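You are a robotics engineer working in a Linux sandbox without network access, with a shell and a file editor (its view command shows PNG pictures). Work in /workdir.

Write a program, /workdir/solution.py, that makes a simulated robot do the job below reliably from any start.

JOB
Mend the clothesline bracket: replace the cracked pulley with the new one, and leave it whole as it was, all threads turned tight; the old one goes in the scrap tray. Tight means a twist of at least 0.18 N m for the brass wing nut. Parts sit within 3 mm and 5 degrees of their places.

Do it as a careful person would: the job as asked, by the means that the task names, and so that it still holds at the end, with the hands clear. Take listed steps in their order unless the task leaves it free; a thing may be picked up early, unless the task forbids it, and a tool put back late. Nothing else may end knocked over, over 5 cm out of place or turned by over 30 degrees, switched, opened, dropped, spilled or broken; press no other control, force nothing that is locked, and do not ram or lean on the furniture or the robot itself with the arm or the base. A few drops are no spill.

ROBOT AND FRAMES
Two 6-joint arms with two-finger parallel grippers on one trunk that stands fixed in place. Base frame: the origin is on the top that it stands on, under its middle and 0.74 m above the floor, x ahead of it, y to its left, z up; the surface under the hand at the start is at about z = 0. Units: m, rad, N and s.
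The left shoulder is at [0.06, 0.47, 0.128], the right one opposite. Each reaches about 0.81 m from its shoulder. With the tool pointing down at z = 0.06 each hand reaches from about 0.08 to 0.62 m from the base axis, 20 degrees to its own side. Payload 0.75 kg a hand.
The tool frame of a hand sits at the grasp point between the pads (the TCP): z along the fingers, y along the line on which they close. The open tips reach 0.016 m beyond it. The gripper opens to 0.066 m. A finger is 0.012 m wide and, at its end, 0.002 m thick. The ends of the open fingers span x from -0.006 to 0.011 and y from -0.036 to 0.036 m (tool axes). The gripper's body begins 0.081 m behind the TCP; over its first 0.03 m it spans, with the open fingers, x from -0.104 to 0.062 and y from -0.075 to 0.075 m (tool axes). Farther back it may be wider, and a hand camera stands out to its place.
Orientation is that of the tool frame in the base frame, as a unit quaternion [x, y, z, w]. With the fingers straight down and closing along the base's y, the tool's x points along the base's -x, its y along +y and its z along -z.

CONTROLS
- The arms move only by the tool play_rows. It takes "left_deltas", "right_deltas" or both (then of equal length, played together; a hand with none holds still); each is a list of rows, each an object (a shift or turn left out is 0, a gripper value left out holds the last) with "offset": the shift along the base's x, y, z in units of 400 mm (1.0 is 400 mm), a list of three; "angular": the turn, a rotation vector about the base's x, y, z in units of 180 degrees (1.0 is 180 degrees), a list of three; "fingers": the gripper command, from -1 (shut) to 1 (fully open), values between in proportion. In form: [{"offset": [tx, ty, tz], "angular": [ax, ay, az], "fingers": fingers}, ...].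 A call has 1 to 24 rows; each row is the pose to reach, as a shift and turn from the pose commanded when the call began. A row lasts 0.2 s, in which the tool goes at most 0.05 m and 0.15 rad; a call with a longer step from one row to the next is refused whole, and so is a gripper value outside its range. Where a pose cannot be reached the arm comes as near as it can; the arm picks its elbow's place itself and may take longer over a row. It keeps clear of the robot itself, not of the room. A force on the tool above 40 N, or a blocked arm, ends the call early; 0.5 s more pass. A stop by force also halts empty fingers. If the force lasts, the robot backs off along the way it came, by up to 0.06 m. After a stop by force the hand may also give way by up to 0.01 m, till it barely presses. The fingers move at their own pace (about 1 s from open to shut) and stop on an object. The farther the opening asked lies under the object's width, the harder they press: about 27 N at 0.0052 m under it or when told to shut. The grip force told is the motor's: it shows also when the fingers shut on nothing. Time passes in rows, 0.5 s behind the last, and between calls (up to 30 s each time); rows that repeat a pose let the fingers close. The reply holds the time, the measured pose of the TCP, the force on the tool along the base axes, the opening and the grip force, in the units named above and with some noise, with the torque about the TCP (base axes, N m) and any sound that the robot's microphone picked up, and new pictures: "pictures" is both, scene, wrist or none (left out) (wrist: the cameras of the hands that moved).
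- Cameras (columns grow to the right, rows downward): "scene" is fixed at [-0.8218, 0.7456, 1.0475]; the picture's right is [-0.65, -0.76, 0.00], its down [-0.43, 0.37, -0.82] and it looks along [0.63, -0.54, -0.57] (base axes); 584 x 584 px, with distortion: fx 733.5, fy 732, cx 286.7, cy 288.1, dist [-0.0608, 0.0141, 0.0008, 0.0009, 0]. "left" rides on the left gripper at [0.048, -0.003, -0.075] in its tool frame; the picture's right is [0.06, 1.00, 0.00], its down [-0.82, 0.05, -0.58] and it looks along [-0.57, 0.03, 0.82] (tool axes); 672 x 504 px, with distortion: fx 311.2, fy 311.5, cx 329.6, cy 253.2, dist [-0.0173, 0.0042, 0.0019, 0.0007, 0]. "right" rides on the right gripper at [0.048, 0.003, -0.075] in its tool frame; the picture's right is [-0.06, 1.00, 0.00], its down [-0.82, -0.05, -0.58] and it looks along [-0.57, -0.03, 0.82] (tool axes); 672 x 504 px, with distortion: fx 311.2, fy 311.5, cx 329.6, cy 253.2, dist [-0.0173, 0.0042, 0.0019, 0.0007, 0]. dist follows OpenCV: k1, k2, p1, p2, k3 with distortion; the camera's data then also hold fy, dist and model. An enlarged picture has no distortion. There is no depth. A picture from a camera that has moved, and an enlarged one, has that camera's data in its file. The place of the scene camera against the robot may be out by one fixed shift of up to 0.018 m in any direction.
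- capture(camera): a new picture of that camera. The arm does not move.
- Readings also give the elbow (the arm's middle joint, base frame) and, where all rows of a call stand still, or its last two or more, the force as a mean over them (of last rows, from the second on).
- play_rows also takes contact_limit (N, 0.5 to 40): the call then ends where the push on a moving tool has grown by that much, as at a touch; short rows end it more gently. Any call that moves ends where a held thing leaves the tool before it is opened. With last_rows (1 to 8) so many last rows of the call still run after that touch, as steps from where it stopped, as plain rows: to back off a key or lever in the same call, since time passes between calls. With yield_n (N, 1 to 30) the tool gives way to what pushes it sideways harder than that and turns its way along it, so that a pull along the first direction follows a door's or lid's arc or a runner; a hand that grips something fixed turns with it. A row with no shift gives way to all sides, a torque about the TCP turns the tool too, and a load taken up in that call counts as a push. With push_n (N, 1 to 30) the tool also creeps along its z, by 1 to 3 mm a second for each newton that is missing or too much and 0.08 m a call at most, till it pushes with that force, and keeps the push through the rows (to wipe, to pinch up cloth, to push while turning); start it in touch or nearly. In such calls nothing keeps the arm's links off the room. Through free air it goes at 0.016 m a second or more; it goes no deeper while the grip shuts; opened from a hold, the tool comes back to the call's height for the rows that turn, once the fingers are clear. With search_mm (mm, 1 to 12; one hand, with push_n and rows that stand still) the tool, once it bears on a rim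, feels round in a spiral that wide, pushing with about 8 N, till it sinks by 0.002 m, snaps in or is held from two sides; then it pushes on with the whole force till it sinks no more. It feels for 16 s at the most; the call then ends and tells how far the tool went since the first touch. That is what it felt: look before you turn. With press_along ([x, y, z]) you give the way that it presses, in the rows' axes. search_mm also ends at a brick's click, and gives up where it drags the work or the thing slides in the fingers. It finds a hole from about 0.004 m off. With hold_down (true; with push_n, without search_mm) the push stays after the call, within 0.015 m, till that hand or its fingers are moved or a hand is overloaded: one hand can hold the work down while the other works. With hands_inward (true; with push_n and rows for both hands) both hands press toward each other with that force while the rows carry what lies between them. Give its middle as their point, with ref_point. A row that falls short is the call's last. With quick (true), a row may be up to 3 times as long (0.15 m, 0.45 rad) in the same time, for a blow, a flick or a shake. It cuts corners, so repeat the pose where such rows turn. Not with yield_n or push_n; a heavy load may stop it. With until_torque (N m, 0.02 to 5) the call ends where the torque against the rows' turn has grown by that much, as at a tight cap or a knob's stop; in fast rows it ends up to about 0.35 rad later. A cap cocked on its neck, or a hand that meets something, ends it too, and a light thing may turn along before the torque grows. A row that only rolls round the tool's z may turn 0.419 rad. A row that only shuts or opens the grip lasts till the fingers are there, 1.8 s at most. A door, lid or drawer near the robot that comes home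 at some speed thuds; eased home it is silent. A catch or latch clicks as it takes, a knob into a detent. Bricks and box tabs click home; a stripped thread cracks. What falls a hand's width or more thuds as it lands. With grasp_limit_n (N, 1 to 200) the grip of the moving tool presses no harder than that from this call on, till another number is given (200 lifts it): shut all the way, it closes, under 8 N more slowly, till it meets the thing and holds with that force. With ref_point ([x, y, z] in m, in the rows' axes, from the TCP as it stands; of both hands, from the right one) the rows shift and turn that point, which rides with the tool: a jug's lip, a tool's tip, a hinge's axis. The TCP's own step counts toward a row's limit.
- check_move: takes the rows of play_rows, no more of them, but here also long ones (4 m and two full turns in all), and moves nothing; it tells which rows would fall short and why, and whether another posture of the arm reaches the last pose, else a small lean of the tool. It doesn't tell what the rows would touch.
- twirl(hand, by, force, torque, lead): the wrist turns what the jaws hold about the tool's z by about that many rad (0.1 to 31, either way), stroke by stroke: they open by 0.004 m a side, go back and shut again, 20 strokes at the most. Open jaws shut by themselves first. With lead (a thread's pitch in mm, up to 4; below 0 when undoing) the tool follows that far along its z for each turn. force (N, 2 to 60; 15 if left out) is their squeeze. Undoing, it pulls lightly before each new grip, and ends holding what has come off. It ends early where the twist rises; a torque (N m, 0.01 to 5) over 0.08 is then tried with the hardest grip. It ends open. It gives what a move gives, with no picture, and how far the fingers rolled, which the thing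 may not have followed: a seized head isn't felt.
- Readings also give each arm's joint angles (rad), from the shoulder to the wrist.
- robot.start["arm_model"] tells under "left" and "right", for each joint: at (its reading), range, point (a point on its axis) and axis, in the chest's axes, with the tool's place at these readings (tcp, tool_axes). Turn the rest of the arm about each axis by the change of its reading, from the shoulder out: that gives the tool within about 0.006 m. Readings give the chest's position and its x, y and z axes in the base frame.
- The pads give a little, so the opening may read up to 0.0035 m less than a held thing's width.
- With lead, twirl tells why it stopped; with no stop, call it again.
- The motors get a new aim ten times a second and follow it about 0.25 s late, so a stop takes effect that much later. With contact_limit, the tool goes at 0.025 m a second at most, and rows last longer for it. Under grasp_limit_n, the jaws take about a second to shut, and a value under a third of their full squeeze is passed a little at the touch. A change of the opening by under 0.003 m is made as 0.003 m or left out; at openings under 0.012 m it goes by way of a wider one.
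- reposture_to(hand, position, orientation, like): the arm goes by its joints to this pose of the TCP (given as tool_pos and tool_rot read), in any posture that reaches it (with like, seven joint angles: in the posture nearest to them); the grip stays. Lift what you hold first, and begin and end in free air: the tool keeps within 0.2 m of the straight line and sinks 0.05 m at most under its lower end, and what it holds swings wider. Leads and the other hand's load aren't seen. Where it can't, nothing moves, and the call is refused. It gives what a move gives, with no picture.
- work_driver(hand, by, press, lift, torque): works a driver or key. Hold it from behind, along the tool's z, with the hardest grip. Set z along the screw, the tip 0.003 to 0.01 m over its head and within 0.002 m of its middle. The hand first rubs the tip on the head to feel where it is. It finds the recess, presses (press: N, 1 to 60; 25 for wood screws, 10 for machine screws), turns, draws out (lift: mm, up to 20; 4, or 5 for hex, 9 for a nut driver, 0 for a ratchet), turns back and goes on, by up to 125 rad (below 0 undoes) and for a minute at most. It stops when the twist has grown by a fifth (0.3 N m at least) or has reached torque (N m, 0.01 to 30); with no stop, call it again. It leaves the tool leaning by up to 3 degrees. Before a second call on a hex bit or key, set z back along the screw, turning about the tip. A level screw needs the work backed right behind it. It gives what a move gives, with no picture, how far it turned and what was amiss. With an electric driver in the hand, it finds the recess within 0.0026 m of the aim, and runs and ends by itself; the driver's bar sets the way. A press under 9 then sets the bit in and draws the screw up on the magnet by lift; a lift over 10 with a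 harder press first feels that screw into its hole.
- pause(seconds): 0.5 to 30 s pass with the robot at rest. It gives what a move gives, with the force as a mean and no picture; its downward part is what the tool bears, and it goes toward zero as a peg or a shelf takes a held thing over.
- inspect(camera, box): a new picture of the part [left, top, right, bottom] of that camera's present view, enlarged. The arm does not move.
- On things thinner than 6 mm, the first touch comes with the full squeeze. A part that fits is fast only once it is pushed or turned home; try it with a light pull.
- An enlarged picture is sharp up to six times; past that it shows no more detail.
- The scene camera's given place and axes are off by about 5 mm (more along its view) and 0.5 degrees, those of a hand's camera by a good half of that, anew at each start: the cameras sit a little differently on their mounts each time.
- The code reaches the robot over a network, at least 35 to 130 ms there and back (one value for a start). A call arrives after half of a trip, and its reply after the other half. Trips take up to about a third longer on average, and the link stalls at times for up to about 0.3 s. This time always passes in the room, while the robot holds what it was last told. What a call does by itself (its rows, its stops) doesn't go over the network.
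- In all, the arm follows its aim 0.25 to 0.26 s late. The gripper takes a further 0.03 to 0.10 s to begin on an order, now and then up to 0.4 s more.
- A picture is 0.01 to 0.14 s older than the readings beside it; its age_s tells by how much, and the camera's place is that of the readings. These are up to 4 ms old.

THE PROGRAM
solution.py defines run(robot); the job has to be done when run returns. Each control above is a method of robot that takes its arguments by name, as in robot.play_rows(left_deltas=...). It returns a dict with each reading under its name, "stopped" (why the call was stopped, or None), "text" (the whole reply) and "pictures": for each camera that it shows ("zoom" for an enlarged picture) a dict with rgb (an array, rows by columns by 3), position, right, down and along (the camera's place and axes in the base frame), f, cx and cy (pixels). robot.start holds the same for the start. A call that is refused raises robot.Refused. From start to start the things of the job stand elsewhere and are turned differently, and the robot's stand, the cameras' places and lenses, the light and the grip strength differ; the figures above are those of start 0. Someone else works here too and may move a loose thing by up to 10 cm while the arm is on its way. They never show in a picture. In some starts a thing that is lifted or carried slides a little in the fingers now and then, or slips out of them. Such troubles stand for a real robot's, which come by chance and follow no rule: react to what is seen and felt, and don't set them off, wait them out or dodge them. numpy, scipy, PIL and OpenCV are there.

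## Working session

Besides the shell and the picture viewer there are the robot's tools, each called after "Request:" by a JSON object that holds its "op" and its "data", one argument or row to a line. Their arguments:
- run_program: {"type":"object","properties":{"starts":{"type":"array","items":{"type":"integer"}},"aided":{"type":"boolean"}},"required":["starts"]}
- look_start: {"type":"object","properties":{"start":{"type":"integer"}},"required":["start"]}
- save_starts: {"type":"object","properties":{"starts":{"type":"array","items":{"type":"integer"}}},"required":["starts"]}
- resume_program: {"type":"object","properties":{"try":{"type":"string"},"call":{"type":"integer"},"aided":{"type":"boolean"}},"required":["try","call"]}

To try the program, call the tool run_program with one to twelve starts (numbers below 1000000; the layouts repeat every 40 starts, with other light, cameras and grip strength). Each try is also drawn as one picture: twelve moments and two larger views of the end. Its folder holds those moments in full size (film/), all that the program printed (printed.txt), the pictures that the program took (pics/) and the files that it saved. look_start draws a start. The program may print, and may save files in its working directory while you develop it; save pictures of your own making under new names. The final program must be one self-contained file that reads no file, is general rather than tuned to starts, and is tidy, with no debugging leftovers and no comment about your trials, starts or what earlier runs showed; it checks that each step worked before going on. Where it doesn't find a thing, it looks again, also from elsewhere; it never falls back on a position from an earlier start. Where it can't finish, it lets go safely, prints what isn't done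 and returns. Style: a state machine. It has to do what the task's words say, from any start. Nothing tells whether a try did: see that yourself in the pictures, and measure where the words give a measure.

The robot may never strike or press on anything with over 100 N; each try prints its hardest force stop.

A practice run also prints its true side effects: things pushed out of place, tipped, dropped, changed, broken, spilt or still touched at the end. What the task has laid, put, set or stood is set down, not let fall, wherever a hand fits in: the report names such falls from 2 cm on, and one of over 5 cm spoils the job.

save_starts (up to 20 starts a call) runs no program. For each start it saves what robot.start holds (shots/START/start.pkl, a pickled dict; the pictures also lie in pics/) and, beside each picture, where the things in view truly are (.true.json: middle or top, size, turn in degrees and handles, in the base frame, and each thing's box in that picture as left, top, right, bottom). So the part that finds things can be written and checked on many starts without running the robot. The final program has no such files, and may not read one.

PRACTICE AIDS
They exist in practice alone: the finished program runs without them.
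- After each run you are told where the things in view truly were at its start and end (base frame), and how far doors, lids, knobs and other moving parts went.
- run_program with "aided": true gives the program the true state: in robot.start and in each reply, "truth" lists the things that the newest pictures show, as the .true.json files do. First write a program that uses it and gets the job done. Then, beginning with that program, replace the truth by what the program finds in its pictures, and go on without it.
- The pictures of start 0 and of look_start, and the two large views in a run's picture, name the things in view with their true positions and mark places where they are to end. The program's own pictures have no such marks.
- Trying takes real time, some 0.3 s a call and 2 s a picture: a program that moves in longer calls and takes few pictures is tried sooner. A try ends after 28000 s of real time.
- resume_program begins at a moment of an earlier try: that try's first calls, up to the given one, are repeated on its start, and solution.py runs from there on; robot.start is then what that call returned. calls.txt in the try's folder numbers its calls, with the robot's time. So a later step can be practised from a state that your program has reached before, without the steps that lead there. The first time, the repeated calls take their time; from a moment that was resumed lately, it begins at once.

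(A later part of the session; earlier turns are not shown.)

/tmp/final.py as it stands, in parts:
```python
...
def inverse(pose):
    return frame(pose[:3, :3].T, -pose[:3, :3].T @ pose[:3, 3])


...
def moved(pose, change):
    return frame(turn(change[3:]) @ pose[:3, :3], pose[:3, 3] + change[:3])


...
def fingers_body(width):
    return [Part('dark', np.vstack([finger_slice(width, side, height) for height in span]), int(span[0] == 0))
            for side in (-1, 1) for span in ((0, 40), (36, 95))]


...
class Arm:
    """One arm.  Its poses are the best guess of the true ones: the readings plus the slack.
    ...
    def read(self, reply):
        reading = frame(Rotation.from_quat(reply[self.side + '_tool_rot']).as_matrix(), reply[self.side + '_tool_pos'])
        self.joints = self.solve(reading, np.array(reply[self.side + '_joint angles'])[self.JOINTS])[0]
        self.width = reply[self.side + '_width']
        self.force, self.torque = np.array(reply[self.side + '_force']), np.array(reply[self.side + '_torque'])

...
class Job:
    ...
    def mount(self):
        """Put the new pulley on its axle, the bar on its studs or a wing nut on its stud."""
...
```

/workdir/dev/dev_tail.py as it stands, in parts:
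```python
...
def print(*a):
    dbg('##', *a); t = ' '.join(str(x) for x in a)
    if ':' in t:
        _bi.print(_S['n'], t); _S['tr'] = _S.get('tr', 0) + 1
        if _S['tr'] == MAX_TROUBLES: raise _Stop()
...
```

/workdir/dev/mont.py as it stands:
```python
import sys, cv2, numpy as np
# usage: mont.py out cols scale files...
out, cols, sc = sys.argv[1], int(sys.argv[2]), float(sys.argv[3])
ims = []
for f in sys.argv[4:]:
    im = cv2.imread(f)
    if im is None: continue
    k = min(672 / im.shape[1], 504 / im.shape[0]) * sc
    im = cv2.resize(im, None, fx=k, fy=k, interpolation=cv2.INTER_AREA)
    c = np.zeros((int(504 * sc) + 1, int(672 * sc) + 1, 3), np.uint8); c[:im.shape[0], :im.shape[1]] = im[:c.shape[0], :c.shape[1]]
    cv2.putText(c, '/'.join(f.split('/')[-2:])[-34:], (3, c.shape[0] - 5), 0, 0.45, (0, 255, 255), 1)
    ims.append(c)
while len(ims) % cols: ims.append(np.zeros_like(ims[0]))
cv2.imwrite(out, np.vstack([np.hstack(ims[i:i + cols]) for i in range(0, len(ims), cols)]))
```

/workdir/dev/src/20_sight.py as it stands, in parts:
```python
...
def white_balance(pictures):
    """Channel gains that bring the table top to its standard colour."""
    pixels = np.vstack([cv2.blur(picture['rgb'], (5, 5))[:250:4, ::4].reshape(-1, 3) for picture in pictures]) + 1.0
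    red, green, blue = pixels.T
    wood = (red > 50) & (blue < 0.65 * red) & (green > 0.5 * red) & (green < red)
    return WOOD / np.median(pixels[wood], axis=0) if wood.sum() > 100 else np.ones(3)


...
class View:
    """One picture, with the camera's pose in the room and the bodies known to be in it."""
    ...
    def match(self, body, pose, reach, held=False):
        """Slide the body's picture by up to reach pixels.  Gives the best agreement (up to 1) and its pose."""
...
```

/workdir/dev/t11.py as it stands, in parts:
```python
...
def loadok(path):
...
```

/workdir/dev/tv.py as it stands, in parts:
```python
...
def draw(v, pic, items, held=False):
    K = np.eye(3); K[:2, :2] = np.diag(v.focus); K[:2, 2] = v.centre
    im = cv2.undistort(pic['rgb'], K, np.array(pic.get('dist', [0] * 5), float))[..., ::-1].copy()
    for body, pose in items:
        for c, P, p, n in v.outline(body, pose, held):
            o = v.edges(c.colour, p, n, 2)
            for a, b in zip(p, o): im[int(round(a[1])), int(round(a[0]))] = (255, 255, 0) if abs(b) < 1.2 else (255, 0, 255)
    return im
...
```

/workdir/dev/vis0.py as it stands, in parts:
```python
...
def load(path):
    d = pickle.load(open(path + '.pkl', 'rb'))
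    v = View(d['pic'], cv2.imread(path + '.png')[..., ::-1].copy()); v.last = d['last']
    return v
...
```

Request:
{"op": "run_program", "data": {
  "starts": [336,337,322,303,304,305,306,307,308,309,310,311]
}}

```text
start 336: the program ran to its end; ended at 1721 s after 865 calls; force stops 0; side effects: none; picture: runs/043_start336/film.png
truly, at the start (base frame, m): pulley middle [0.195, -0.015, 0.068], turned -90.0 degrees; pulley middle [0.247, -0.375, 0.009], turned 115.0 degrees; pulley middle [0.195, -0.195, 0.068], turned -90.0 degrees; keeper bar middle [0.195, -0.105, 0.083], turned -90.0 degrees; brass wing nut middle [0.195, -0.015, 0.099], turned -90.0 degrees; brass wing nut middle [0.195, -0.195, 0.099], turned -90.0 degrees; cracked pulley middle [0.195, -0.105, 0.068], turned -90.0 degrees; scrap tray top [0.23, 0.195, 0.004], turned -86.0 degrees; leaflet middle [0.435, -0.107, 0.133], turned -87.0 degrees; scrap tray middle [0.23, 0.195, 0.014], turned -86.0 degrees
truly, at the end (base frame, m): pulley middle [0.195, -0.015, 0.068], turned -90.0 degrees; pulley middle [0.195, -0.105, 0.068], turned 24.0 degrees; pulley middle [0.195, -0.195, 0.068], turned -90.0 degrees; keeper bar middle [0.196, -0.106, 0.083], turned -90.0 degrees; brass wing nut middle [0.195, -0.015, 0.099], turned -142.0 degrees; brass wing nut middle [0.195, -0.195, 0.099], turned 48.0 degrees; cracked pulley middle [0.231, 0.201, 0.013], turned -175.0 degrees; scrap tray top [0.229, 0.198, 0.004], turned -86.0 degrees; scrap tray middle [0.229, 0.198, 0.014], turned -86.0 degrees; leaflet middle [0.435, -0.107, 0.133], turned -87.0 degrees
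865 Done: the bracket is mended.
calls 865 time 1720.2

start 337: the program ran to its end; ended at 1750 s after 877 calls; force stops 0; side effects: none; picture: runs/043_start337/film.png
truly, at the start (base frame, m): pulley middle [0.195, -0.015, 0.068], turned -90.0 degrees; pulley middle [0.299, -0.315, 0.009], turned 139.0 degrees; pulley middle [0.195, -0.195, 0.068], turned -90.0 degrees; keeper bar middle [0.195, -0.105, 0.083], turned -90.0 degrees; brass wing nut middle [0.195, -0.015, 0.099], turned -90.0 degrees; brass wing nut middle [0.195, -0.195, 0.099], turned -90.0 degrees; cracked pulley middle [0.195, -0.105, 0.068], turned -90.0 degrees; scrap tray top [0.23, 0.195, 0.004], turned -86.0 degrees; leaflet middle [0.521, -0.034, 0.133], turned -110.0 degrees; scrap tray middle [0.23, 0.195, 0.014], turned -86.0 degrees
truly, at the end (base frame, m): pulley middle [0.195, -0.015, 0.068], turned -90.0 degrees; pulley middle [0.195, -0.105, 0.068], turned 46.0 degrees; pulley middle [0.195, -0.195, 0.068], turned -90.0 degrees; keeper bar middle [0.195, -0.106, 0.083], turned -90.0 degrees; brass wing nut middle [0.195, -0.015, 0.099], turned -104.0 degrees; brass wing nut middle [0.195, -0.195, 0.099], turned 52.0 degrees; cracked pulley middle [0.228, 0.199, 0.013], turned -176.0 degrees; scrap tray top [0.229, 0.198, 0.004], turned -86.0 degrees; scrap tray middle [0.229, 0.198, 0.014], turned -86.0 degrees
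877 Done: the bracket is mended.
calls 877 time 1749.3

start 322: the program ran to its end; ended at 1907 s after 896 calls; force stops 0; side effects: none; picture: runs/043_start322/film.png
truly, at the start (base frame, m): pulley middle [0.195, -0.015, 0.068], turned -90.0 degrees; pulley middle [0.179, -0.377, 0.009], turned 133.0 degrees; pulley middle [0.195, -0.195, 0.068], turned -90.0 degrees; keeper bar middle [0.195, -0.105, 0.083], turned -90.0 degrees; brass wing nut middle [0.195, -0.015, 0.099], turned -90.0 degrees; brass wing nut middle [0.195, -0.195, 0.099], turned -90.0 degrees; cracked pulley middle [0.195, -0.105, 0.068], turned -90.0 degrees; scrap tray top [0.23, 0.195, 0.004], turned -86.0 degrees; leaflet middle [0.419, -0.163, 0.133], turned -83.0 degrees; scrap tray middle [0.23, 0.195, 0.014], turned -86.0 degrees
truly, at the end (base frame, m): pulley middle [0.195, -0.015, 0.068], turned -90.0 degrees; pulley middle [0.195, -0.105, 0.068], turned 174.0 degrees; pulley middle [0.195, -0.195, 0.068], turned -90.0 degrees; keeper bar middle [0.196, -0.106, 0.083], turned -90.0 degrees; brass wing nut middle [0.195, -0.015, 0.099], turned 50.0 degrees; brass wing nut middle [0.195, -0.195, 0.099], turned 53.0 degrees; cracked pulley middle [0.232, 0.196, 0.013], turned 176.0 degrees; scrap tray top [0.23, 0.195, 0.004], turned -86.0 degrees; scrap tray middle [0.23, 0.195, 0.014], turned -86.0 degrees; leaflet middle [0.419, -0.163, 0.133], turned -83.0 degrees
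896 Done: the bracket is mended.
calls 896 time 1906.3

start 303: the program ran to its end; ended at 1846 s after 918 calls; force stops 0; side effects: none; picture: runs/043_start303/film.png
truly, at the start (base frame, m): pulley middle [0.195, 0.085, 0.068], turned -90.0 degrees; pulley middle [0.046, -0.121, 0.009], turned 92.0 degrees; pulley middle [0.195, -0.095, 0.068], turned -90.0 degrees; keeper bar middle [0.195, -0.005, 0.083], turned -90.0 degrees; brass wing nut middle [0.195, 0.085, 0.099], turned -90.0 degrees; brass wing nut middle [0.195, -0.095, 0.099], turned -90.0 degrees; cracked pulley middle [0.195, -0.005, 0.068], turned -90.0 degrees; scrap tray top [0.17, -0.019, 0.004], turned 34.0 degrees; leaflet middle [0.435, 0.138, 0.133], turned -88.0 degrees; scrap tray middle [0.17, -0.019, 0.014], turned 34.0 degrees
truly, at the end (base frame, m): pulley middle [0.195, 0.085, 0.068], turned -90.0 degrees; pulley middle [0.195, -0.004, 0.068], turned 45.0 degrees; pulley middle [0.195, -0.095, 0.068], turned -90.0 degrees; keeper bar middle [0.195, -0.004, 0.083], turned -90.0 degrees; brass wing nut middle [0.195, 0.085, 0.099], turned -139.0 degrees; brass wing nut middle [0.195, -0.095, 0.099], turned 64.0 degrees; cracked pulley middle [0.135, -0.011, 0.013], turned 169.0 degrees; scrap tray top [0.153, -0.011, 0.004], turned 34.0 degrees; leaflet middle [0.435, 0.138, 0.133], turned -88.0 degrees
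918 Done: the bracket is mended.
calls 918 time 1845.1

start 304: the program ran to its end; ended at 1997 s after 1019 calls; force stops 0; side effects: none; picture: runs/043_start304/film.png
truly, at the start (base frame, m): pulley middle [0.295, 0.085, 0.068], turned -90.0 degrees; pulley middle [0.184, -0.207, 0.009], turned -145.0 degrees; pulley middle [0.295, -0.095, 0.068], turned -90.0 degrees; keeper bar middle [0.295, -0.005, 0.083], turned -90.0 degrees; brass wing nut middle [0.295, 0.085, 0.099], turned -90.0 degrees; brass wing nut middle [0.295, -0.095, 0.099], turned -90.0 degrees; cracked pulley middle [0.295, -0.005, 0.068], turned -90.0 degrees; scrap tray top [0.204, -0.002, 0.004], turned 154.0 degrees; leaflet middle [0.538, -0.09, 0.133], turned -80.0 degrees; scrap tray middle [0.204, -0.002, 0.014], turned 154.0 degrees
truly, at the end (base frame, m): pulley middle [0.295, 0.085, 0.068], turned -90.0 degrees; pulley middle [0.295, -0.005, 0.068], turned 77.0 degrees; pulley middle [0.295, -0.095, 0.068], turned -90.0 degrees; keeper bar middle [0.295, -0.005, 0.083], turned -90.0 degrees; brass wing nut middle [0.295, 0.085, 0.099], turned -140.0 degrees; brass wing nut middle [0.295, -0.095, 0.099], turned 46.0 degrees; cracked pulley middle [0.206, -0.002, 0.013], turned -116.0 degrees; scrap tray top [0.204, -0.002, 0.004], turned 154.0 degrees
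483 mount: the keeper bar slipped in the fingers
527 mount: the keeper bar slipped in the fingers
537 lay_aside: no hand can get at the keeper bar
545 lay_aside: no hand can get at the keeper bar
553 lay_aside: no hand can get at the keeper bar
1019 Done: the bracket is mended.
calls 1019 time 1996.5

start 305: the program ran to its end; ended at 2366 s after 1539 calls; force stops 0; side effects: none; picture: runs/043_start305/film.png
truly, at the start (base frame, m): pulley middle [0.145, -0.065, 0.068], turned -90.0 degrees; pulley middle [-0.08, -0.122, 0.009], turned 19.0 degrees; pulley middle [0.145, -0.245, 0.068], turned -90.0 degrees; keeper bar middle [0.145, -0.155, 0.083], turned -90.0 degrees; brass wing nut middle [0.145, -0.065, 0.099], turned -90.0 degrees; brass wing nut middle [0.145, -0.245, 0.099], turned -90.0 degrees; cracked pulley middle [0.145, -0.155, 0.068], turned -90.0 degrees; scrap tray top [0.18, 0.145, 0.004], turned -86.0 degrees; leaflet middle [0.454, -0.245, 0.133], turned -103.0 degrees
truly, at the end (base frame, m): pulley middle [0.145, -0.065, 0.068], turned -90.0 degrees; pulley middle [0.145, -0.155, 0.068], turned 109.0 degrees; pulley middle [0.145, -0.245, 0.068], turned -90.0 degrees; keeper bar middle [0.146, -0.156, 0.083], turned -90.0 degrees; brass wing nut middle [0.145, -0.065, 0.099], turned 37.0 degrees; brass wing nut middle [0.145, -0.245, 0.099], turned -128.0 degrees; cracked pulley middle [0.178, 0.157, 0.013], turned -175.0 degrees; scrap tray top [0.179, 0.151, 0.004], turned -86.0 degrees; leaflet middle [0.454, -0.245, 0.133], turned -103.0 degrees; scrap tray middle [0.179, 0.151, 0.014], turned -86.0 degrees
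40 unscrew: the wing nut is not where it was
1539 Done: the bracket is mended.
calls 1539 time 2365.8

start 306: the program ran to its end; ended at 1887 s after 961 calls; force stops 0; side effects: none; picture: runs/043_start306/film.png
truly, at the start (base frame, m): pulley middle [0.105, -0.035, 0.068], turned 90.0 degrees; pulley middle [0.228, 0.064, 0.009], turned -143.0 degrees; pulley middle [0.105, 0.145, 0.068], turned 90.0 degrees; keeper bar middle [0.105, 0.055, 0.083], turned 90.0 degrees; brass wing nut middle [0.105, -0.035, 0.099], turned 90.0 degrees; brass wing nut middle [0.105, 0.145, 0.099], turned 90.0 degrees; cracked pulley middle [0.105, 0.055, 0.068], turned 90.0 degrees; scrap tray top [0.07, -0.245, 0.004], turned 94.0 degrees; scrap tray middle [0.07, -0.245, 0.014], turned 94.0 degrees
truly, at the end (base frame, m): pulley middle [0.105, -0.035, 0.068], turned 90.0 degrees; pulley middle [0.105, 0.055, 0.068], turned 133.0 degrees; pulley middle [0.105, 0.145, 0.068], turned 90.0 degrees; keeper bar middle [0.105, 0.056, 0.083], turned 90.0 degrees; brass wing nut middle [0.105, -0.035, 0.099], turned 83.0 degrees; brass wing nut middle [0.105, 0.145, 0.099], turned -123.0 degrees; cracked pulley middle [0.072, -0.25, 0.013], turned -153.0 degrees; scrap tray top [0.07, -0.245, 0.004], turned 94.0 degrees; scrap tray middle [0.07, -0.245, 0.014], turned 94.0 degrees
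207 unscrew: the fingers missed the wing nut (opening 0.0053)
244 unscrew: the fingers missed the wing nut (opening 0.0052)
261 unscrew: the right arm fell short: stopped in row 14 (right hand): the held thing left the tool; the commanded pose is now the measured one
275 unscrew: the fingers missed the wing nut (opening 0.0021)
352 unscrew: the fingers missed the wing nut (opening 0.0021)
819 tighten: the fingers missed the wing nut (opening 0.0021)
961 Done: the bracket is mended.
calls 961 time 1886.3

start 307: the program ran to its end; ended at 1639 s after 825 calls; force stops 0; side effects: none; picture: runs/043_start307/film.png
truly, at the start (base frame, m): pulley middle [0.195, -0.015, 0.068], turned -90.0 degrees; pulley middle [0.147, -0.093, 0.009], turned -64.0 degrees; pulley middle [0.195, -0.195, 0.068], turned -90.0 degrees; keeper bar middle [0.195, -0.105, 0.083], turned -90.0 degrees; brass wing nut middle [0.195, -0.015, 0.099], turned -90.0 degrees; brass wing nut middle [0.195, -0.195, 0.099], turned -90.0 degrees; cracked pulley middle [0.195, -0.105, 0.068], turned -90.0 degrees; scrap tray top [0.23, 0.195, 0.004], turned -86.0 degrees; leaflet middle [0.428, 0.033, 0.133], turned -94.0 degrees; scrap tray middle [0.23, 0.195, 0.014], turned -86.0 degrees
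truly, at the end (base frame, m): pulley middle [0.195, -0.015, 0.068], turned -90.0 degrees; pulley middle [0.195, -0.105, 0.068], turned 23.0 degrees; pulley middle [0.195, -0.195, 0.068], turned -90.0 degrees; keeper bar middle [0.195, -0.105, 0.083], turned -90.0 degrees; brass wing nut middle [0.195, -0.015, 0.099], turned 52.0 degrees; brass wing nut middle [0.195, -0.195, 0.099], turned 38.0 degrees; cracked pulley middle [0.233, 0.195, 0.013], turned -175.0 degrees; scrap tray top [0.23, 0.195, 0.004], turned -86.0 degrees; scrap tray middle [0.23, 0.195, 0.014], turned -86.0 degrees
825 Done: the bracket is mended.
calls 825 time 1638.6

start 308: the program ran to its end; ended at 1740 s after 855 calls; force stops 0; side effects: none; picture: runs/043_start308/film.png
truly, at the start (base frame, m): pulley middle [0.195, -0.015, 0.068], turned -90.0 degrees; pulley middle [0.316, -0.228, 0.009], turned 140.0 degrees; pulley middle [0.195, -0.195, 0.068], turned -90.0 degrees; keeper bar middle [0.195, -0.105, 0.083], turned -90.0 degrees; brass wing nut middle [0.195, -0.015, 0.099], turned -90.0 degrees; brass wing nut middle [0.195, -0.195, 0.099], turned -90.0 degrees; cracked pulley middle [0.195, -0.105, 0.068], turned -90.0 degrees; scrap tray top [0.23, 0.195, 0.004], turned -86.0 degrees; leaflet middle [0.54, -0.093, 0.133], turned -78.0 degrees; scrap tray middle [0.23, 0.195, 0.014], turned -86.0 degrees
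truly, at the end (base frame, m): pulley middle [0.195, -0.015, 0.068], turned -90.0 degrees; pulley middle [0.195, -0.105, 0.068], turned 47.0 degrees; pulley middle [0.195, -0.195, 0.068], turned -90.0 degrees; keeper bar middle [0.195, -0.106, 0.083], turned -90.0 degrees; brass wing nut middle [0.195, -0.015, 0.099], turned -125.0 degrees; brass wing nut middle [0.195, -0.195, 0.099], turned 48.0 degrees; cracked pulley middle [0.23, 0.203, 0.013], turned -175.0 degrees; scrap tray top [0.229, 0.199, 0.004], turned -86.0 degrees; scrap tray middle [0.229, 0.199, 0.014], turned -86.0 degrees
159 unscrew: the wing nut slipped in the fingers
855 Done: the bracket is mended.
calls 855 time 1739.4

start 309: the program ran to its end; ended at 1726 s after 834 calls; force stops 0; side effects: none; picture: runs/043_start309/film.png
truly, at the start (base frame, m): pulley middle [0.195, -0.015, 0.068], turned -90.0 degrees; pulley middle [0.152, -0.345, 0.009], turned -13.0 degrees; pulley middle [0.195, -0.195, 0.068], turned -90.0 degrees; keeper bar middle [0.195, -0.105, 0.083], turned -90.0 degrees; brass wing nut middle [0.195, -0.015, 0.099], turned -90.0 degrees; brass wing nut middle [0.195, -0.195, 0.099], turned -90.0 degrees; cracked pulley middle [0.195, -0.105, 0.068], turned -90.0 degrees; scrap tray top [0.23, 0.195, 0.004], turned -86.0 degrees; leaflet middle [0.457, -0.046, 0.133], turned -102.0 degrees; scrap tray middle [0.23, 0.195, 0.014], turned -86.0 degrees
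truly, at the end (base frame, m): pulley middle [0.195, -0.015, 0.068], turned -90.0 degrees; pulley middle [0.195, -0.105, 0.068], turned -145.0 degrees; pulley middle [0.195, -0.195, 0.068], turned -90.0 degrees; keeper bar middle [0.195, -0.105, 0.083], turned -90.0 degrees; brass wing nut middle [0.195, -0.015, 0.099], turned -124.0 degrees; brass wing nut middle [0.195, -0.195, 0.099], turned 51.0 degrees; cracked pulley middle [0.229, 0.2, 0.013], turned 179.0 degrees; scrap tray top [0.23, 0.195, 0.004], turned -86.0 degrees; scrap tray middle [0.23, 0.195, 0.014], turned -86.0 degrees
834 Done: the bracket is mended.
calls 834 time 1725.1

start 310: the program ran to its end; ended at 1810 s after 890 calls; force stops 0; side effects: none; picture: runs/043_start310/film.png
truly, at the start (base frame, m): pulley middle [0.295, 0.085, 0.068], turned -90.0 degrees; pulley middle [0.265, -0.268, 0.009], turned 25.0 degrees; pulley middle [0.295, -0.095, 0.068], turned -90.0 degrees; keeper bar middle [0.295, -0.005, 0.083], turned -90.0 degrees; brass wing nut middle [0.295, 0.085, 0.099], turned -90.0 degrees; brass wing nut middle [0.295, -0.095, 0.099], turned -90.0 degrees; cracked pulley middle [0.295, -0.005, 0.068], turned -90.0 degrees; scrap tray top [0.324, 0.043, 0.004], turned 128.0 degrees; scrap tray middle [0.324, 0.043, 0.014], turned 128.0 degrees; leaflet middle [0.544, -0.02, 0.133], turned -94.0 degrees
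truly, at the end (base frame, m): pulley middle [0.295, 0.085, 0.068], turned -90.0 degrees; pulley middle [0.295, -0.005, 0.068], turned -75.0 degrees; pulley middle [0.295, -0.095, 0.068], turned -90.0 degrees; keeper bar middle [0.295, -0.005, 0.083], turned -90.0 degrees; brass wing nut middle [0.295, 0.085, 0.099], turned 56.0 degrees; brass wing nut middle [0.295, -0.095, 0.099], turned 51.0 degrees; cracked pulley middle [0.35, 0.034, 0.013], turned 163.0 degrees; scrap tray top [0.345, 0.043, 0.004], turned 129.0 degrees
890 Done: the bracket is mended.
calls 890 time 1809.6

start 311: the program ran to its end; ended at 1858 s after 901 calls; force stops 0; side effects: none; picture: runs/043_start311/film.png
truly, at the start (base frame, m): pulley middle [0.195, -0.015, 0.068], turned -90.0 degrees; pulley middle [0.297, -0.059, 0.009], turned -90.0 degrees; pulley middle [0.195, -0.195, 0.068], turned -90.0 degrees; keeper bar middle [0.195, -0.105, 0.083], turned -90.0 degrees; brass wing nut middle [0.195, -0.015, 0.099], turned -90.0 degrees; brass wing nut middle [0.195, -0.195, 0.099], turned -90.0 degrees; cracked pulley middle [0.195, -0.105, 0.068], turned -90.0 degrees; scrap tray top [0.23, 0.195, 0.004], turned -86.0 degrees; leaflet middle [0.526, -0.066, 0.133], turned -72.0 degrees; scrap tray middle [0.23, 0.195, 0.014], turned -86.0 degrees
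truly, at the end (base frame, m): pulley middle [0.195, -0.015, 0.068], turned -90.0 degrees; pulley middle [0.195, -0.105, 0.068], turned -18.0 degrees; pulley middle [0.195, -0.195, 0.068], turned -90.0 degrees; keeper bar middle [0.195, -0.106, 0.083], turned -90.0 degrees; brass wing nut middle [0.195, -0.015, 0.099], turned -130.0 degrees; brass wing nut middle [0.195, -0.195, 0.099], turned 48.0 degrees; cracked pulley middle [0.23, 0.199, 0.013], turned 180.0 degrees; scrap tray top [0.23, 0.195, 0.004], turned -86.0 degrees; scrap tray middle [0.23, 0.195, 0.014], turned -86.0 degrees
901 Done: the bracket is mended.
calls 901 time 1857.8
```

```bash
cd /workdir/runs/043_start306; grep '##' dbg.txt; awk -v a=186 -v b=280 '$1>=a && $1<=b' dbg.txt | cut -c1-190
```

```text
  36   47.1 ## unscrew wing nut
 162  314.4 ## unscrew wing nut
 207  418.8 ## unscrew: the fingers missed the wing nut (opening 0.0053)
 209  421.9 ## unscrew wing nut
 244  503.6 ## unscrew: the fingers missed the wing nut (opening 0.0052)
 246  506.7 ## unscrew wing nut
 261  541.3 ## unscrew: the right arm fell short: stopped in row 14 (right hand): the held thing left the tool; the commanded pose is now the measured one
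 263  544.4 ## unscrew wing nut
 275  567.5 ## unscrew: the fingers missed the wing nut (opening 0.0021)
 277  570.8 ## unscrew wing nut
 352  726.8 ## unscrew: the fingers missed the wing nut (opening 0.0021)
 354  730.0 ## unscrew wing nut
 388  794.2 ## lay_aside keeper bar
 421  854.5 ## scrap cracked pulley
 470  920.0 ## mount new pulley
 518  999.5 ## mount keeper bar
 551 1057.7 ## mount wing nut
 588 1110.1 ## mount wing nut
 624 1164.0 ## tighten wing nut
 750 1471.2 ## tighten wing nut
 819 1633.5 ## tighten: the fingers missed the wing nut (opening 0.0021)
 821 1636.7 ## tighten wing nut
 931 1850.9 ## inspect 
 961 1886.3 ## Done: the bracket is mended.
 187  373.9    settle 2 [116.6, -34.0, 108.8] y94 t0.0 [0.0, -0.1, -0.4] F [-0.3, 0.0, -1.5]
 188  373.9    align right True ['0.94/195'] [0.0, -0.3, -0.0] [-0.0, 0.1, -0.0]
 188  373.9   follow wing nut True ['0.89/106', '0.89/106'] [116.5, -31.8, 89.4] y93 t0.2 d [-0.0, -0.1, 0.5] tool [2.3, 0.3, 19.1] 
 190  381.4    twist 3.20 Tz -0.13 F [-0.8, -6.8, -1.7] w 0.0053 j7 -0.31
 192  383.8    shift [0.0, 0.0, 28.0] -> [-0.2, -0.4, 18.5] F [0.6, 0.3, -2.8] w 0.0499 True
 194  389.7    settle 1 [116.7, -34.0, 109.4] y95 t0.0 [0.2, 0.8, 0.8] F [0.5, 3.6, 1.3]
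 195  389.7    align right True ['0.95/197'] [-0.1, 0.2, -0.1] [0.0, 0.1, -0.0]
 195  389.7   follow wing nut True ['0.93/110', '0.92/109'] [116.6, -31.8, 89.9] y-90 t0.3 d [0.1, -0.1, 0.5] tool [1.3, -0.4, 20.1] 
 197  397.3    twist 3.17 Tz -0.18 F [-0.3, -7.9, -0.9] w 0.0049 j7 -0.31
 199  399.6    shift [0.0, 0.0, 28.0] -> [-0.1, 0.4, 18.3] F [0.7, 0.8, -3.5] w 0.0503 True
 203  412.6    settle 3 [116.7, -34.1, 109.9] y93 t-0.0 [0.2, -1.3, 0.8] F [0.0, -2.2, -1.4]
 204  412.6    align right True ['0.95/199'] [0.4, -0.1, 0.3] [-0.0, 0.0, 0.0]
 204  412.6   follow wing nut True ['0.87/104', '0.87/104'] [116.5, -31.7, 90.3] y92 t0.2 d [-0.2, -0.0, 0.4] tool [4.1, -0.2, 20.7] 
 205  416.6    settle 1 [116.6, -34.0, 110.3] y93 t-0.0 [-0.3, -0.1, 0.8] F [-1.1, -2.5, -1.7]
 206  416.6    align right True ['0.95/196'] [-0.2, 0.1, 0.1] [-0.0, 0.1, -0.0]
 206  416.6   follow wing nut True ['0.93/110', '0.93/110'] [116.5, -31.8, 90.4] y93 t0.3 d [0.1, -0.0, 0.1] tool [2.1, 0.3, 20.9] 
 207  418.8 ## unscrew: the fingers missed the wing nut (opening 0.0053)
 209  421.9    rise in tool axes [-0.4, -0.4, -42.0] F [-0.2, 0.3, -3.7]
 209  421.9 ## unscrew wing nut
 210  421.9  plan strokes right 2.76 [118.8, -31.7, 108.0] y-173 t0.0 [0. 0. 1.] 0.5s
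 211  421.9   route right [[116, -34, 161], [119, -32, 183], [119, -32, 183]] 0.5s
 213  426.9    align right True ['0.95/330'] [-1.6, -1.3, -0.1] [0.2, -0.2, -0.1]
 213  426.9   follow wing nut True ['0.90/73', '0.90/73'] [116.7, -33.1, 87.3] y92 t0.5 d [0.7, -0.4, -3.1] tool [-4.1, -0.9, 97.3] 
 217  440.1    settle 3 [116.8, -35.4, 134.0] y92 t0.0 [-0.6, 0.7, 0.2] F [0.2, 1.5, -0.5]
 218  440.1    align right True ['0.99/188'] [1.4, 1.6, 0.3] [-0.1, -0.1, 0.1]
 218  440.1   follow wing nut True ['0.92/95', '0.82/93'] [115.8, -33.2, 89.4] y92 t0.1 d [-0.8, 0.1, 2.2] tool [3.2, -1.7, 45.0] 
 221  451.3    settle 3 [115.9, -35.4, 109.4] y92 t0.0 [-0.3, -0.4, -1.2] F [-0.7, 1.4, 0.3]
 222  451.3    align right True ['0.94/197'] [-0.1, -0.3, -0.3] [-0.0, 0.2, -0.1]
 222  451.3   follow wing nut True ['0.95/115', '0.95/115'] [115.9, -33.0, 90.3] y92 t0.0 d [0.1, 0.2, 0.8] tool [2.7, 0.7, 17.6] 
 223  455.2    settle 1 [116.0, -35.3, 110.3] y92 t0.0 [-0.2, -0.7, -0.0] F [-0.9, -2.1, -1.7]
 224  455.2    align right True ['0.95/198'] [0.4, -0.0, 0.1] [0.0, 0.0, 0.0]
 224  455.2   follow wing nut True ['0.91/107', '0.91/107'] [115.8, -33.0, 90.4] y92 t0.3 d [-0.0, 0.1, 0.2] tool [3.5, 0.2, 19.9] 
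 226  462.9    twist 3.22 Tz -0.19 F [-1.4, -14.7, 0.2] w 0.0051 j7 -0.31
 228  465.2    shift [0.0, 0.0, 28.0] -> [-0.5, -0.7, 17.8] F [0.6, 1.2, -3.4] w 0.0495 True
 232  477.9    settle 3 [116.0, -35.2, 110.4] y96 t0.0 [0.1, 1.3, 1.7] F [-0.3, 2.7, -0.3]
 233  477.9    align right True ['0.94/197'] [-0.4, 0.1, -0.1] [-0.0, 0.1, 0.0]
 233  477.9   follow wing nut True ['0.93/107', '0.93/107'] [115.9, -33.1, 90.8] y-88 t0.3 d [0.1, -0.1, 0.4] tool [0.3, -0.3, 21.2] 
 234  481.9    settle 1 [116.0, -35.4, 110.8] y92 t0.0 [-0.2, -1.0, -0.2] F [-0.9, -2.5, -2.0]
 235  481.9    align right True ['0.93/194'] [0.4, -0.0, -0.2] [-0.0, -0.0, -0.1]
 235  481.9   follow wing nut True ['0.93/112', '0.93/112'] [115.8, -33.0, 90.9] y-88 t0.2 d [-0.1, 0.1, 0.1] tool [3.9, 0.2, 19.5] 
 237  489.7    twist 3.22 Tz -0.12 F [-0.9, -2.8, 0.2] w 0.0053 j7 -0.31
 239  492.1    shift [0.0, 0.0, 28.0] -> [-0.1, 0.1, 17.6] F [0.6, -1.3, -2.8] w 0.0497 True
 242  501.4    settle 2 [116.1, -35.3, 110.9] y97 t0.0 [-0.8, -0.2, 0.7] F [0.0, -1.3, -0.8]
 243  501.4    align right True ['0.95/195'] [-0.2, -0.0, 0.1] [0.1, 0.1, 0.1]
 243  501.4   follow wing nut True ['0.93/110', '0.93/110'] [115.7, -33.2, 91.1] y99 t0.5 d [-0.1, -0.1, 0.2] tool [2.0, 0.8, 20.5] 
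 244  503.6 ## unscrew: the fingers missed the wing nut (opening 0.0052)
 246  506.7    rise in tool axes [0.3, -0.4, -41.1] F [0.5, 0.8, -2.9]
 246  506.7 ## unscrew wing nut
 247  506.7  plan strokes right 2.75 [118.1, -33.0, 108.0] y-173 t0.0 [0. 0. 1.] 0.4s
 248  506.7   route right [[116, -35, 161], [118, -33, 183], [118, -33, 183]] 0.4s
 250  511.2    align right True ['0.95/325'] [-1.4, -1.4, 0.6] [0.2, -0.2, -0.2]
 250  511.2   follow wing nut True ['0.91/74', '0.91/74'] [116.1, -33.9, 88.2] y99 t0.4 d [0.8, -0.0, -2.9] tool [-4.3, 0.4, 99.0] 
 254  524.0    settle 3 [116.4, -36.2, 134.2] y99 t0.0 [0.2, -0.2, -0.5] F [-0.4, 3.2, -0.1]
 255  524.0    align right True ['0.97/185'] [1.7, 1.4, -0.2] [-0.0, -0.2, 0.2]
 255  524.0   follow wing nut True ['0.93/97', '0.93/96'] [115.1, -34.3, 90.4] y99 t0.3 d [-0.9, -0.2, 2.1] tool [4.4, -2.2, 43.1] 
 258  535.1    settle 3 [115.4, -36.6, 110.4] y99 t0.0 [0.6, 0.0, 1.5] F [-0.4, 0.6, 0.4]
 259  535.1    align right True ['0.95/199'] [-0.5, -0.1, -0.5] [-0.1, 0.2, -0.0]
 259  535.1   follow wing nut True ['0.94/112', '0.94/112'] [115.2, -33.9, 91.3] y99 t0.3 d [0.2, 0.4, 1.0] tool [2.1, -0.3, 20.1] 
 261  541.3    play right 24 {} [115.8, -43.2, 117.7] F [1.0, 1.9, 0.9] Tz 0.07 w 0.0 ['stopped in row 14 (right hand): the held thing left the tool; the commanded pose is now the measured o
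 261  541.3 ## unscrew: the right arm fell short: stopped in row 14 (right hand): the held thing left the tool; the commanded pose is now the measured one
 263  544.4    rise in tool axes [1.5, -0.7, -40.6] F [0.6, 0.5, -3.7]
 263  544.4 ## unscrew wing nut
 264  544.4  plan strokes right 2.75 [117.6, -33.9, 108.0] y-173 t0.0 [0. 0. 1.] 0.4s
 265  544.4   route right [[120, -34, 165], [118, -34, 183], [118, -34, 183]] 0.2s
 267  546.1    align right True ['0.93/319'] [-1.2, -1.5, 0.6] [0.2, -0.1, -0.3]
 267  546.1   follow wing nut True ['0.40/33', '0.40/33', '0.91/75', '0.91/74', '0.91/74'] [115.0, -34.4, 90.4] y-172 t0.5 d [0.0, -0.3, -0.9] tool [2.2, 1.6, 84.1] 
 270  557.6    settle 3 [117.3, -34.1, 136.4] y-172 t0.0 [0.6, -0.5, -0.8] F [-0.2, 3.4, -0.2]
 271  557.6    align right True ['0.95/261'] [-0.8, -0.0, -0.3] [0.2, -0.3, 0.0]
 271  557.6   follow wing nut True ['0.98/99', '0.98/99'] [114.7, -34.0, 91.0] y-172 t1.1 d [-0.4, 0.1, 0.6] tool [3.4, 0.5, 44.3] 
 273  565.3    settle 2 [117.0, -33.7, 111.0] y-172 t0.0 [-0.4, 0.2, 0.7] F [-0.8, 3.3, -0.1]
 274  565.3    align right True ['0.94/239'] [-0.2, 0.0, -0.2] [0.1, -0.0, -0.0]
 274  565.3   follow wing nut True ['0.95/111', '0.95/111'] [114.5, -33.9, 91.9] y-172 t1.1 d [-0.3, 0.1, 0.9] tool [2.2, -0.3, 19.7] 
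 275  567.5 ## unscrew: the fingers missed the wing nut (opening 0.0021)
 277  570.8    rise in tool axes [0.5, -1.5, -38.3] F [0.3, -0.1, -3.2]
 277  570.8 ## unscrew wing nut
 278  570.8  plan strokes right 2.75 [117.6, -33.8, 108.0] y-173 t0.0 [0. 0. 1.] 0.5s
 279  570.8   route right [[117, -33, 161], [118, -34, 183], [118, -34, 183]] 0.3s
```

```bash
cd /workdir/runs/043_start306; grep twist dbg.txt | awk '{print $1, $4, $(NF-2)}' | tr '\n' ';' | cut -c1-3000; echo; grep -n "hold" dbg.txt | cut -c1-170 | head -20; tail -1 dbg.txt; ls | grep -m8 -E "v0(05|19|20|27).*jpg"; python3 /workdir/dev/mont.py /tmp/m.png 2 0.95 v0206_follow.jpg v0274_follow.jpg $(ls v0*_hold.jpg | head -1) $(ls v00[67]*_follow.jpg | head -1)
```

```text
50 3.14 0.0133;57 3.15 0.0133;64 3.17 0.0133;71 3.17 0.0133;78 3.17 0.0133;85 3.16 0.0133;92 3.18 0.0133;100 3.17 0.0133;107 3.17 0.0133;117 3.17 0.0133;126 3.16 0.0133;135 3.17 0.0133;144 3.17 0.0133;182 3.22 0.0049;190 3.20 0.0053;197 3.17 0.0049;226 3.22 0.0051;237 3.22 0.0053;290 1.47 0.0123;305 3.10 0.0021;315 3.20 0.0021;324 3.16 0.0021;333 3.21 0.0021;342 3.15 0.0021;370 3.15 0.0021;642 -3.22 0.0133;652 -3.21 0.0125;661 -3.22 0.0125;670 -3.22 0.0125;678 -3.22 0.0125;687 -3.22 0.0125;694 -3.22 0.0123;701 -3.22 0.0125;710 -3.22 0.0125;717 -3.22 0.0123;725 -3.22 0.0125;732 -3.22 0.0125;741 -3.22 0.0125;742 -0.06 0.0125;743 -0.06 0.0125;744 -0.06 0.0125;745 -0.06 0.0126;746 -0.06 0.0126;747 -0.06 0.0127;748 -0.06 0.0129;769 -3.22 0.0123;779 -3.22 0.0123;790 -3.22 0.0123;803 -3.22 0.0021;812 -3.22 0.0021;834 -3.13 0.0123;841 -3.15 0.0021;848 -3.23 0.0052;849 -0.06 0.0053;850 -0.06 0.0053;851 -0.06 0.0053;852 -0.06 0.0053;853 -0.06 0.0053;854 -0.06 0.0053;855 -0.06 0.0053;856 -0.06 0.0053;857 -0.06 0.0053;858 -0.06 0.0052;859 -0.06 0.0053;860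 -0.06 0.0053;861 -0.06 0.0052;862 -0.06 0.0052;863 -0.06 0.0052;864 -0.16 0.0049;873 -3.20 0.0125;884 -3.22 0.0123;893 -3.22 0.0053;894 -0.06 0.0053;895 -0.06 0.0055;896 -0.06 0.0055;897 -0.06 0.0053;898 -0.06 0.0053;899 -0.06 0.0052;900 -0.06 0.0052;901 -0.06 0.0052;902 -0.06 0.0049;903 -0.06 0.0048;904 -0.06 0.0047;905 -0.06 0.0046;906 -0.06 0.0025;907 -0.06 0.0023;908 -0.06 0.0022;909 -0.20 0.0023;916 -3.23 0.0123;925 -3.13 0.0055;926 -0.06 0.0055;927 -0.06 0.0055;928 -0.06 0.0055;929 -0.06 0.0057;

100: 149  293.8   hold wing nut True ['0.90/100'] [0.8, 0.2, 20.0] y-179 t-0.5 w 0.0133 at [119.5, 148.3, 133.4] y88 t3.5 
104: 154  297.8   hold wing nut True ['0.92/102'] [0.9, 0.2, 19.9] y-179 t-0.6 w 0.0133 at [239.2, 160.0, 55.0] y90 t1.3 
278: 375  771.8   hold wing nut True ['0.61/74', '0.60/73', '0.61/73', '0.53/64', '0.30/27'] [3.2, -1.7, 21.3] y0 t-1.1 w 0.0021 at [117.0, -39.0, 128.8] y-84 t2.8 
282: 380  776.5   hold wing nut True ['0.58/70', '0.58/69', '0.51/60', '0.47/54', '0.26/23'] [3.2, -1.7, 21.2] y0 t-1.2 w 0.0021 at [234.3, -73.9, 56.5] y-91 t1.8 
305: 405  824.3   hold keeper bar True ['0.99/249'] [3.4, 0.1, 18.5] y0 t-0.4 w 0.0237 at [114.5, 55.9, 119.7] y-90 t1.5 
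309: 411  830.9   hold keeper bar True ['1.00/252'] [3.2, 0.1, 19.0] y0 t-0.4 w 0.0237 at [333.3, 136.0, 57.3] y-90 t0.7 
342: 451  892.6   hold cracked pulley True ['0.88/138'] [0.1, -1.5, 19.8] y-180 t-17.7 w 0.0549 at [114.1, 52.0, 95.9] y-90 t4.7 
352: 462  902.7   hold cracked pulley True ['0.95/147'] [0.2, -1.5, 19.7] y-179 t-15.7 w 0.0549 at [79.8, -255.6, 112.1] y26 t4.4 
376: 495  945.8   hold new pulley True ['0.73/123'] [3.3, 0.2, 18.9] y179 t-0.6 w 0.0532 at [238.7, 63.0, 38.0] y-5 t1.8 
380: 501  952.1   hold new pulley True ['0.87/120'] [3.4, 0.1, 18.8] y178 t-1.0 w 0.0532 at [119.3, 49.6, 119.7] y-89 t1.9 
384: 505  963.4   hold new pulley True ['0.88/126'] [3.4, 0.1, 18.8] y178 t-0.8 w 0.0532 at [114.9, 57.8, 93.1] y-89 t0.6 
388: 509  974.1   hold new pulley True ['0.89/125'] [3.4, 0.1, 18.8] y178 t-1.2 w 0.0532 at [116.6, 51.9, 92.5] y-89 t0.4 
392: 512  981.5   hold new pulley True ['0.89/124'] [3.4, 0.1, 18.8] y177 t-1.0 w 0.0532 at [115.1, 52.3, 92.3] y-88 t0.1 
396: 514  994.7   hold new pulley True ['0.88/144'] [3.6, 0.0, 18.6] y177 t-2.3 w 0.0532 at [115.0, 54.5, 59.8] y-88 t0.7 
418: 536 1027.5   hold keeper bar True ['0.98/249'] [0.8, -0.0, 18.5] y180 t-0.3 w 0.0237 at [335.0, 134.9, 38.5] y-91 t1.3 
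422: 541 1032.4   hold keeper bar True ['0.94/240'] [0.9, -0.0, 18.4] y180 t-0.5 w 0.0237 at [118.9, 55.2, 133.7] y-90 t0.3 
426: 545 1043.5   hold keeper bar True ['0.95/243'] [0.9, -0.0, 18.3] y180 t-0.4 w 0.0237 at [114.7, 52.9, 108.2] y-90 t0.3 
430: 547 1053.0   hold keeper bar True ['0.88/217'] [1.2, -0.1, 18.1] y180 t-1.9 w 0.0237 at [114.6, 53.8, 78.9] y-90 t0.3 
451: 565 1078.5   hold wing nut True ['0.95/106'] [2.6, 0.1, 20.8] y0 t-0.4 w 0.0133 at [237.4, 165.9, 42.5] y89 t1.5 
455: 570 1082.7   hold wing nut True ['0.97/110'] [2.6, 0.1, 20.9] y0 t-0.5 w 0.0133 at [119.4, 139.6, 131.6] y90 t0.2 
 961 1886.3 bracket [113.1, 51.4, 0.0] y-90 t0.0 [array([-0.0021,  0.031 , -0.0272,  0.0101, -0.0295,  0.0847, -0.0001, -0.0005,  0.0025]), array([-0.0138, -0.0069,  0.0202,  0.0153, -0.0544,  0.0639,  0.    ,  0.0005,  0.0017])]
v0055_follow.jpg
v0195_follow.jpg
v0204_follow.jpg
v0206_follow.jpg
v0271_follow.jpg
v0274_follow.jpg
```

View /tmp/m.png

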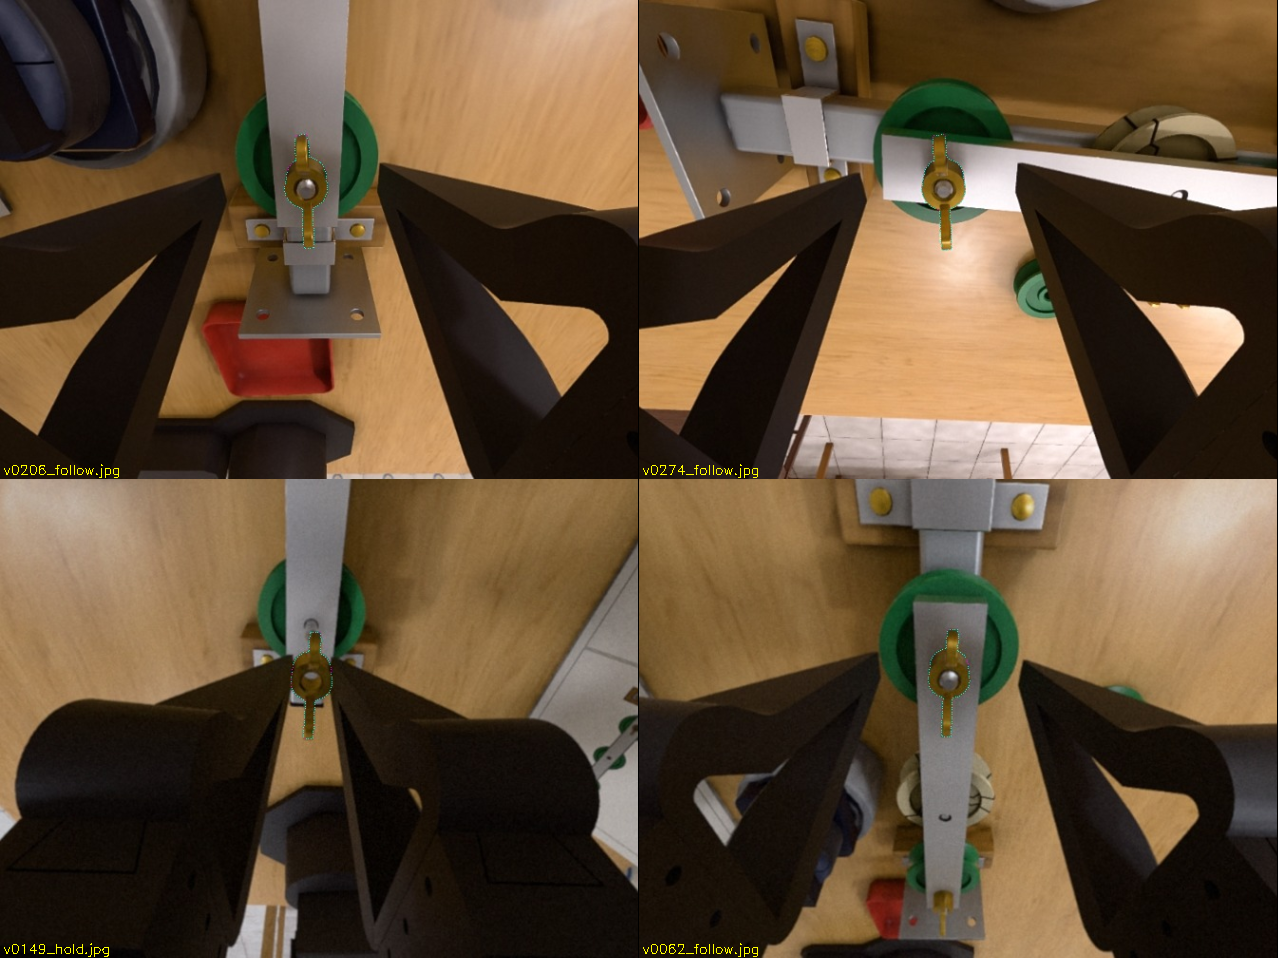

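```bash
cd /workdir/dev; cat > t23.py <<'E'
# camera alignment on each survey shot
exec(open('/workdir/dev/t11.py').read().split("if __name__")[0])
def pics(run):
    fs = sorted((f for f in glob.glob(f'/workdir/runs/{run}/pics/*.json') if not os.path.basename(f).startswith('000_') and 'true' not in f), key=lambda f: int(os.path.basename(f).split('_')[0]))
    for f in fs:
        p = json.load(open(f)); p['rgb'] = cv2.imread(f[:-5] + '.png')[..., ::-1].copy(); p['side'] = f.split('_')[-1][:-5]; p['f_'] = f
        yield p
def listed(side):
    s = 1 if side == 'right' else -1
    st = pickle.load(open(sorted(glob.glob('/workdir/shots/*/start.pkl'))[0], 'rb'))
    class R: start = st
    return Arm(R, side).listed_mount
def align(pic, gains, mount, width=0.066):
    view, body = View(pic, gains), fingers_body(width); view.pose = mount
    fit = view.fit(body, lambda x: view.pose @ inverse(moved(view.pose, x)), np.diag([0.003] * 3 + [0.005] * 3), view.match(body, np.eye(4), 40, True)[1], True, (12, 8, 4, 2, 2))
    return fit, view
if __name__ == '__main__':
  for run in sys.argv[1:]:
    P = list(itertools.islice(pics(run), 16))
    for side in ('left', 'right'):
        S = [p for p in P if p['side'] == side]; g = white_balance(S[:5]); m = listed(side)
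        print(run, side, 'f', S[0]['f'], S[0]['cx'], S[0]['cy'], m[:3, 3] * 1e3)
        for p in S:
            fit, v = align(p, g, m); print('   %.2f %d' % (fit.support, fit.edges), (fit.values[:3] * 1e3).round(1), np.degrees(fit.values[3:]).round(2))
E
python3 t23.py 043_start306 043_start307
```

```text
043_start306 left f 311.2 329.6 253.2 [ 48.2719  -3.2782 -75.0031]
   1.00 156 [ 0.3  0.9 -4.9] [-0.32 -0.2   0.18]
   0.96 149 [ 0.3  1.  -4.9] [-0.29 -0.18  0.18]
   1.00 156 [ 0.3  1.  -4.9] [-0.27 -0.2   0.2 ]
   1.00 156 [ 0.4  1.  -4.9] [-0.28 -0.21  0.2 ]
   0.98 153 [ 0.4  1.  -4.9] [-0.26 -0.2   0.2 ]
   0.94 146 [ 0.4  1.1 -5. ] [-0.25 -0.23  0.23]
   0.85 132 [ 0.4  1.  -5. ] [-0.31 -0.23  0.23]
   0.93 145 [ 0.3  1.1 -5. ] [-0.26 -0.18  0.2 ]
043_start306 right f 311.2 329.6 253.2 [ 48.2119   3.3404 -74.0835]
   0.51 83 [-3.4  2.  -4.3] [ 0.14 -0.29 -0.07]
   0.34 48 [  0.9  -0.4 -12. ] [ 0.05 -0.11  0.11]
   0.34 47 [  1.6  -0.8 -12.6] [-0.02 -0.13  0.19]
   0.51 83 [-2.9  1.7 -5.5] [ 0.14 -0.27 -0.05]
   0.45 69 [-4.3  2.5 -2.1] [ 0.08 -0.32 -0.1 ]
   0.98 175 [-5.7  3.6  1.2] [ 0.03 -0.35  0.12]
   0.76 136 [-5.7  3.6  1.2] [ 0.06 -0.34  0.15]
   0.90 161 [-5.7  3.6  1.2] [ 0.05 -0.34  0.13]
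043_start307 left f 311.2 329.6 253.2 [ 48.2719  -3.2782 -75.0031]
   0.98 173 [-2.6 -0.9  2.6] [-0.23 -0.07 -0.05]
   0.97 172 [-2.7 -0.8  2.6] [-0.2  -0.04 -0.03]
   0.96 171 [-2.7 -0.7  2.6] [-0.15 -0.03 -0.  ]
   0.97 172 [-2.6 -0.8  2.6] [-0.21 -0.05 -0.05]
   0.95 168 [-2.6 -0.8  2.6] [-0.21 -0.06 -0.05]
   0.93 165 [-2.6 -0.8  2.7] [-0.22 -0.11 -0.03]
   0.78 138 [-2.6 -0.9  2.7] [-0.23 -0.09 -0.05]
   0.75 132 [-2.7 -0.8  2.4] [-0.08  0.02 -0.05]
043_start307 right f 311.2 329.6 253.2 [ 48.2119   3.3404 -74.0835]
   1.00 164 [ 0.1  2.  -2.4] [0.07 0.01 0.2 ]
   1.00 164 [ 0.1  2.  -2.3] [ 0.06 -0.01  0.19]
   0.99 163 [ 0.1  2.  -2.3] [0.07 0.   0.19]
   1.00 164 [ 0.1  2.  -2.3] [0.06 0.02 0.19]
   1.00 164 [ 0.1  2.  -2.3] [0.04 0.   0.2 ]
   0.96 156 [ 0.2  1.9 -2.4] [ 0.04 -0.    0.19]
   0.81 133 [ 0.1  1.9 -2.4] [ 0.01 -0.01  0.18]
   0.91 150 [ 0.1  1.9 -2.3] [0.04 0.01 0.16]
```

```bash
cd /workdir/dev; cat > t24.py <<'E'
exec(open('/workdir/dev/t23.py').read().split("if __name__")[0])
ims = []
for name in sys.argv[1:]:
    v, body, where, held, d = loadok(name)
    fb, tool = v.above[0]; mount = inverse(tool) @ v.pose
    w = 2 * abs(fb[0].points[0, 1])
    v.above, v.below = [], []
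    im = draw(v, v.pic, [(fb, tool)], True)
    fit, _ = align(v.pic, d['gains'], mount, w)
    print(name, 'w', round(w, 4), 'mount', mount[:3, 3] * 1e3, '%.2f %d' % (fit.support, fit.edges), (fit.values[:3] * 1e3).round(1), np.degrees(fit.values[3:]).round(2))
    ims.append(cv2.resize(im[110:330, 170:500], None, fx=2, fy=2, interpolation=cv2.INTER_NEAREST))
cv2.imwrite('/tmp/m.png', np.vstack([np.hstack(ims[k:k + 2]) for k in range(0, len(ims), 2)]))
E
ls ../runs/043_start306 | grep -E "v0(37|38|45|46|60|61).*jpg"; python3 t24.py 043_start306/v0206_follow 043_start306/v0375_hold 043_start306/v0380_hold 043_start306/v0149_hold
```

```text
v0375_hold.jpg
v0380_hold.jpg
v0388_follow.jpg
v0451_hold.jpg
v0457_follow.jpg
v0461_follow.jpg
v0462_hold.jpg
v0600_follow.jpg
v0603_hold.jpg
v0608_hold.jpg
v0612_hold.jpg
v0614_hold.jpg
v0616_hold.jpg
v0618_hold.jpgTraceback (most recent call last):
  File "/workdir/dev/t24.py", line 1, in <module>
    exec(open('/workdir/dev/t23.py').read().split("if __name__")[0])
    ~~~~^^^^^^^^^^^^^^^^^^^^^^^^^^^^^^^^^^^^^^^^^^^^^^^^^^^^^^^^^^^^
  File "<string>", line 2
    exec(open('/workdir/dev/t11.py').read().split("
                                                  ^
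SyntaxError: unterminated string literal (detected at line 2)
```

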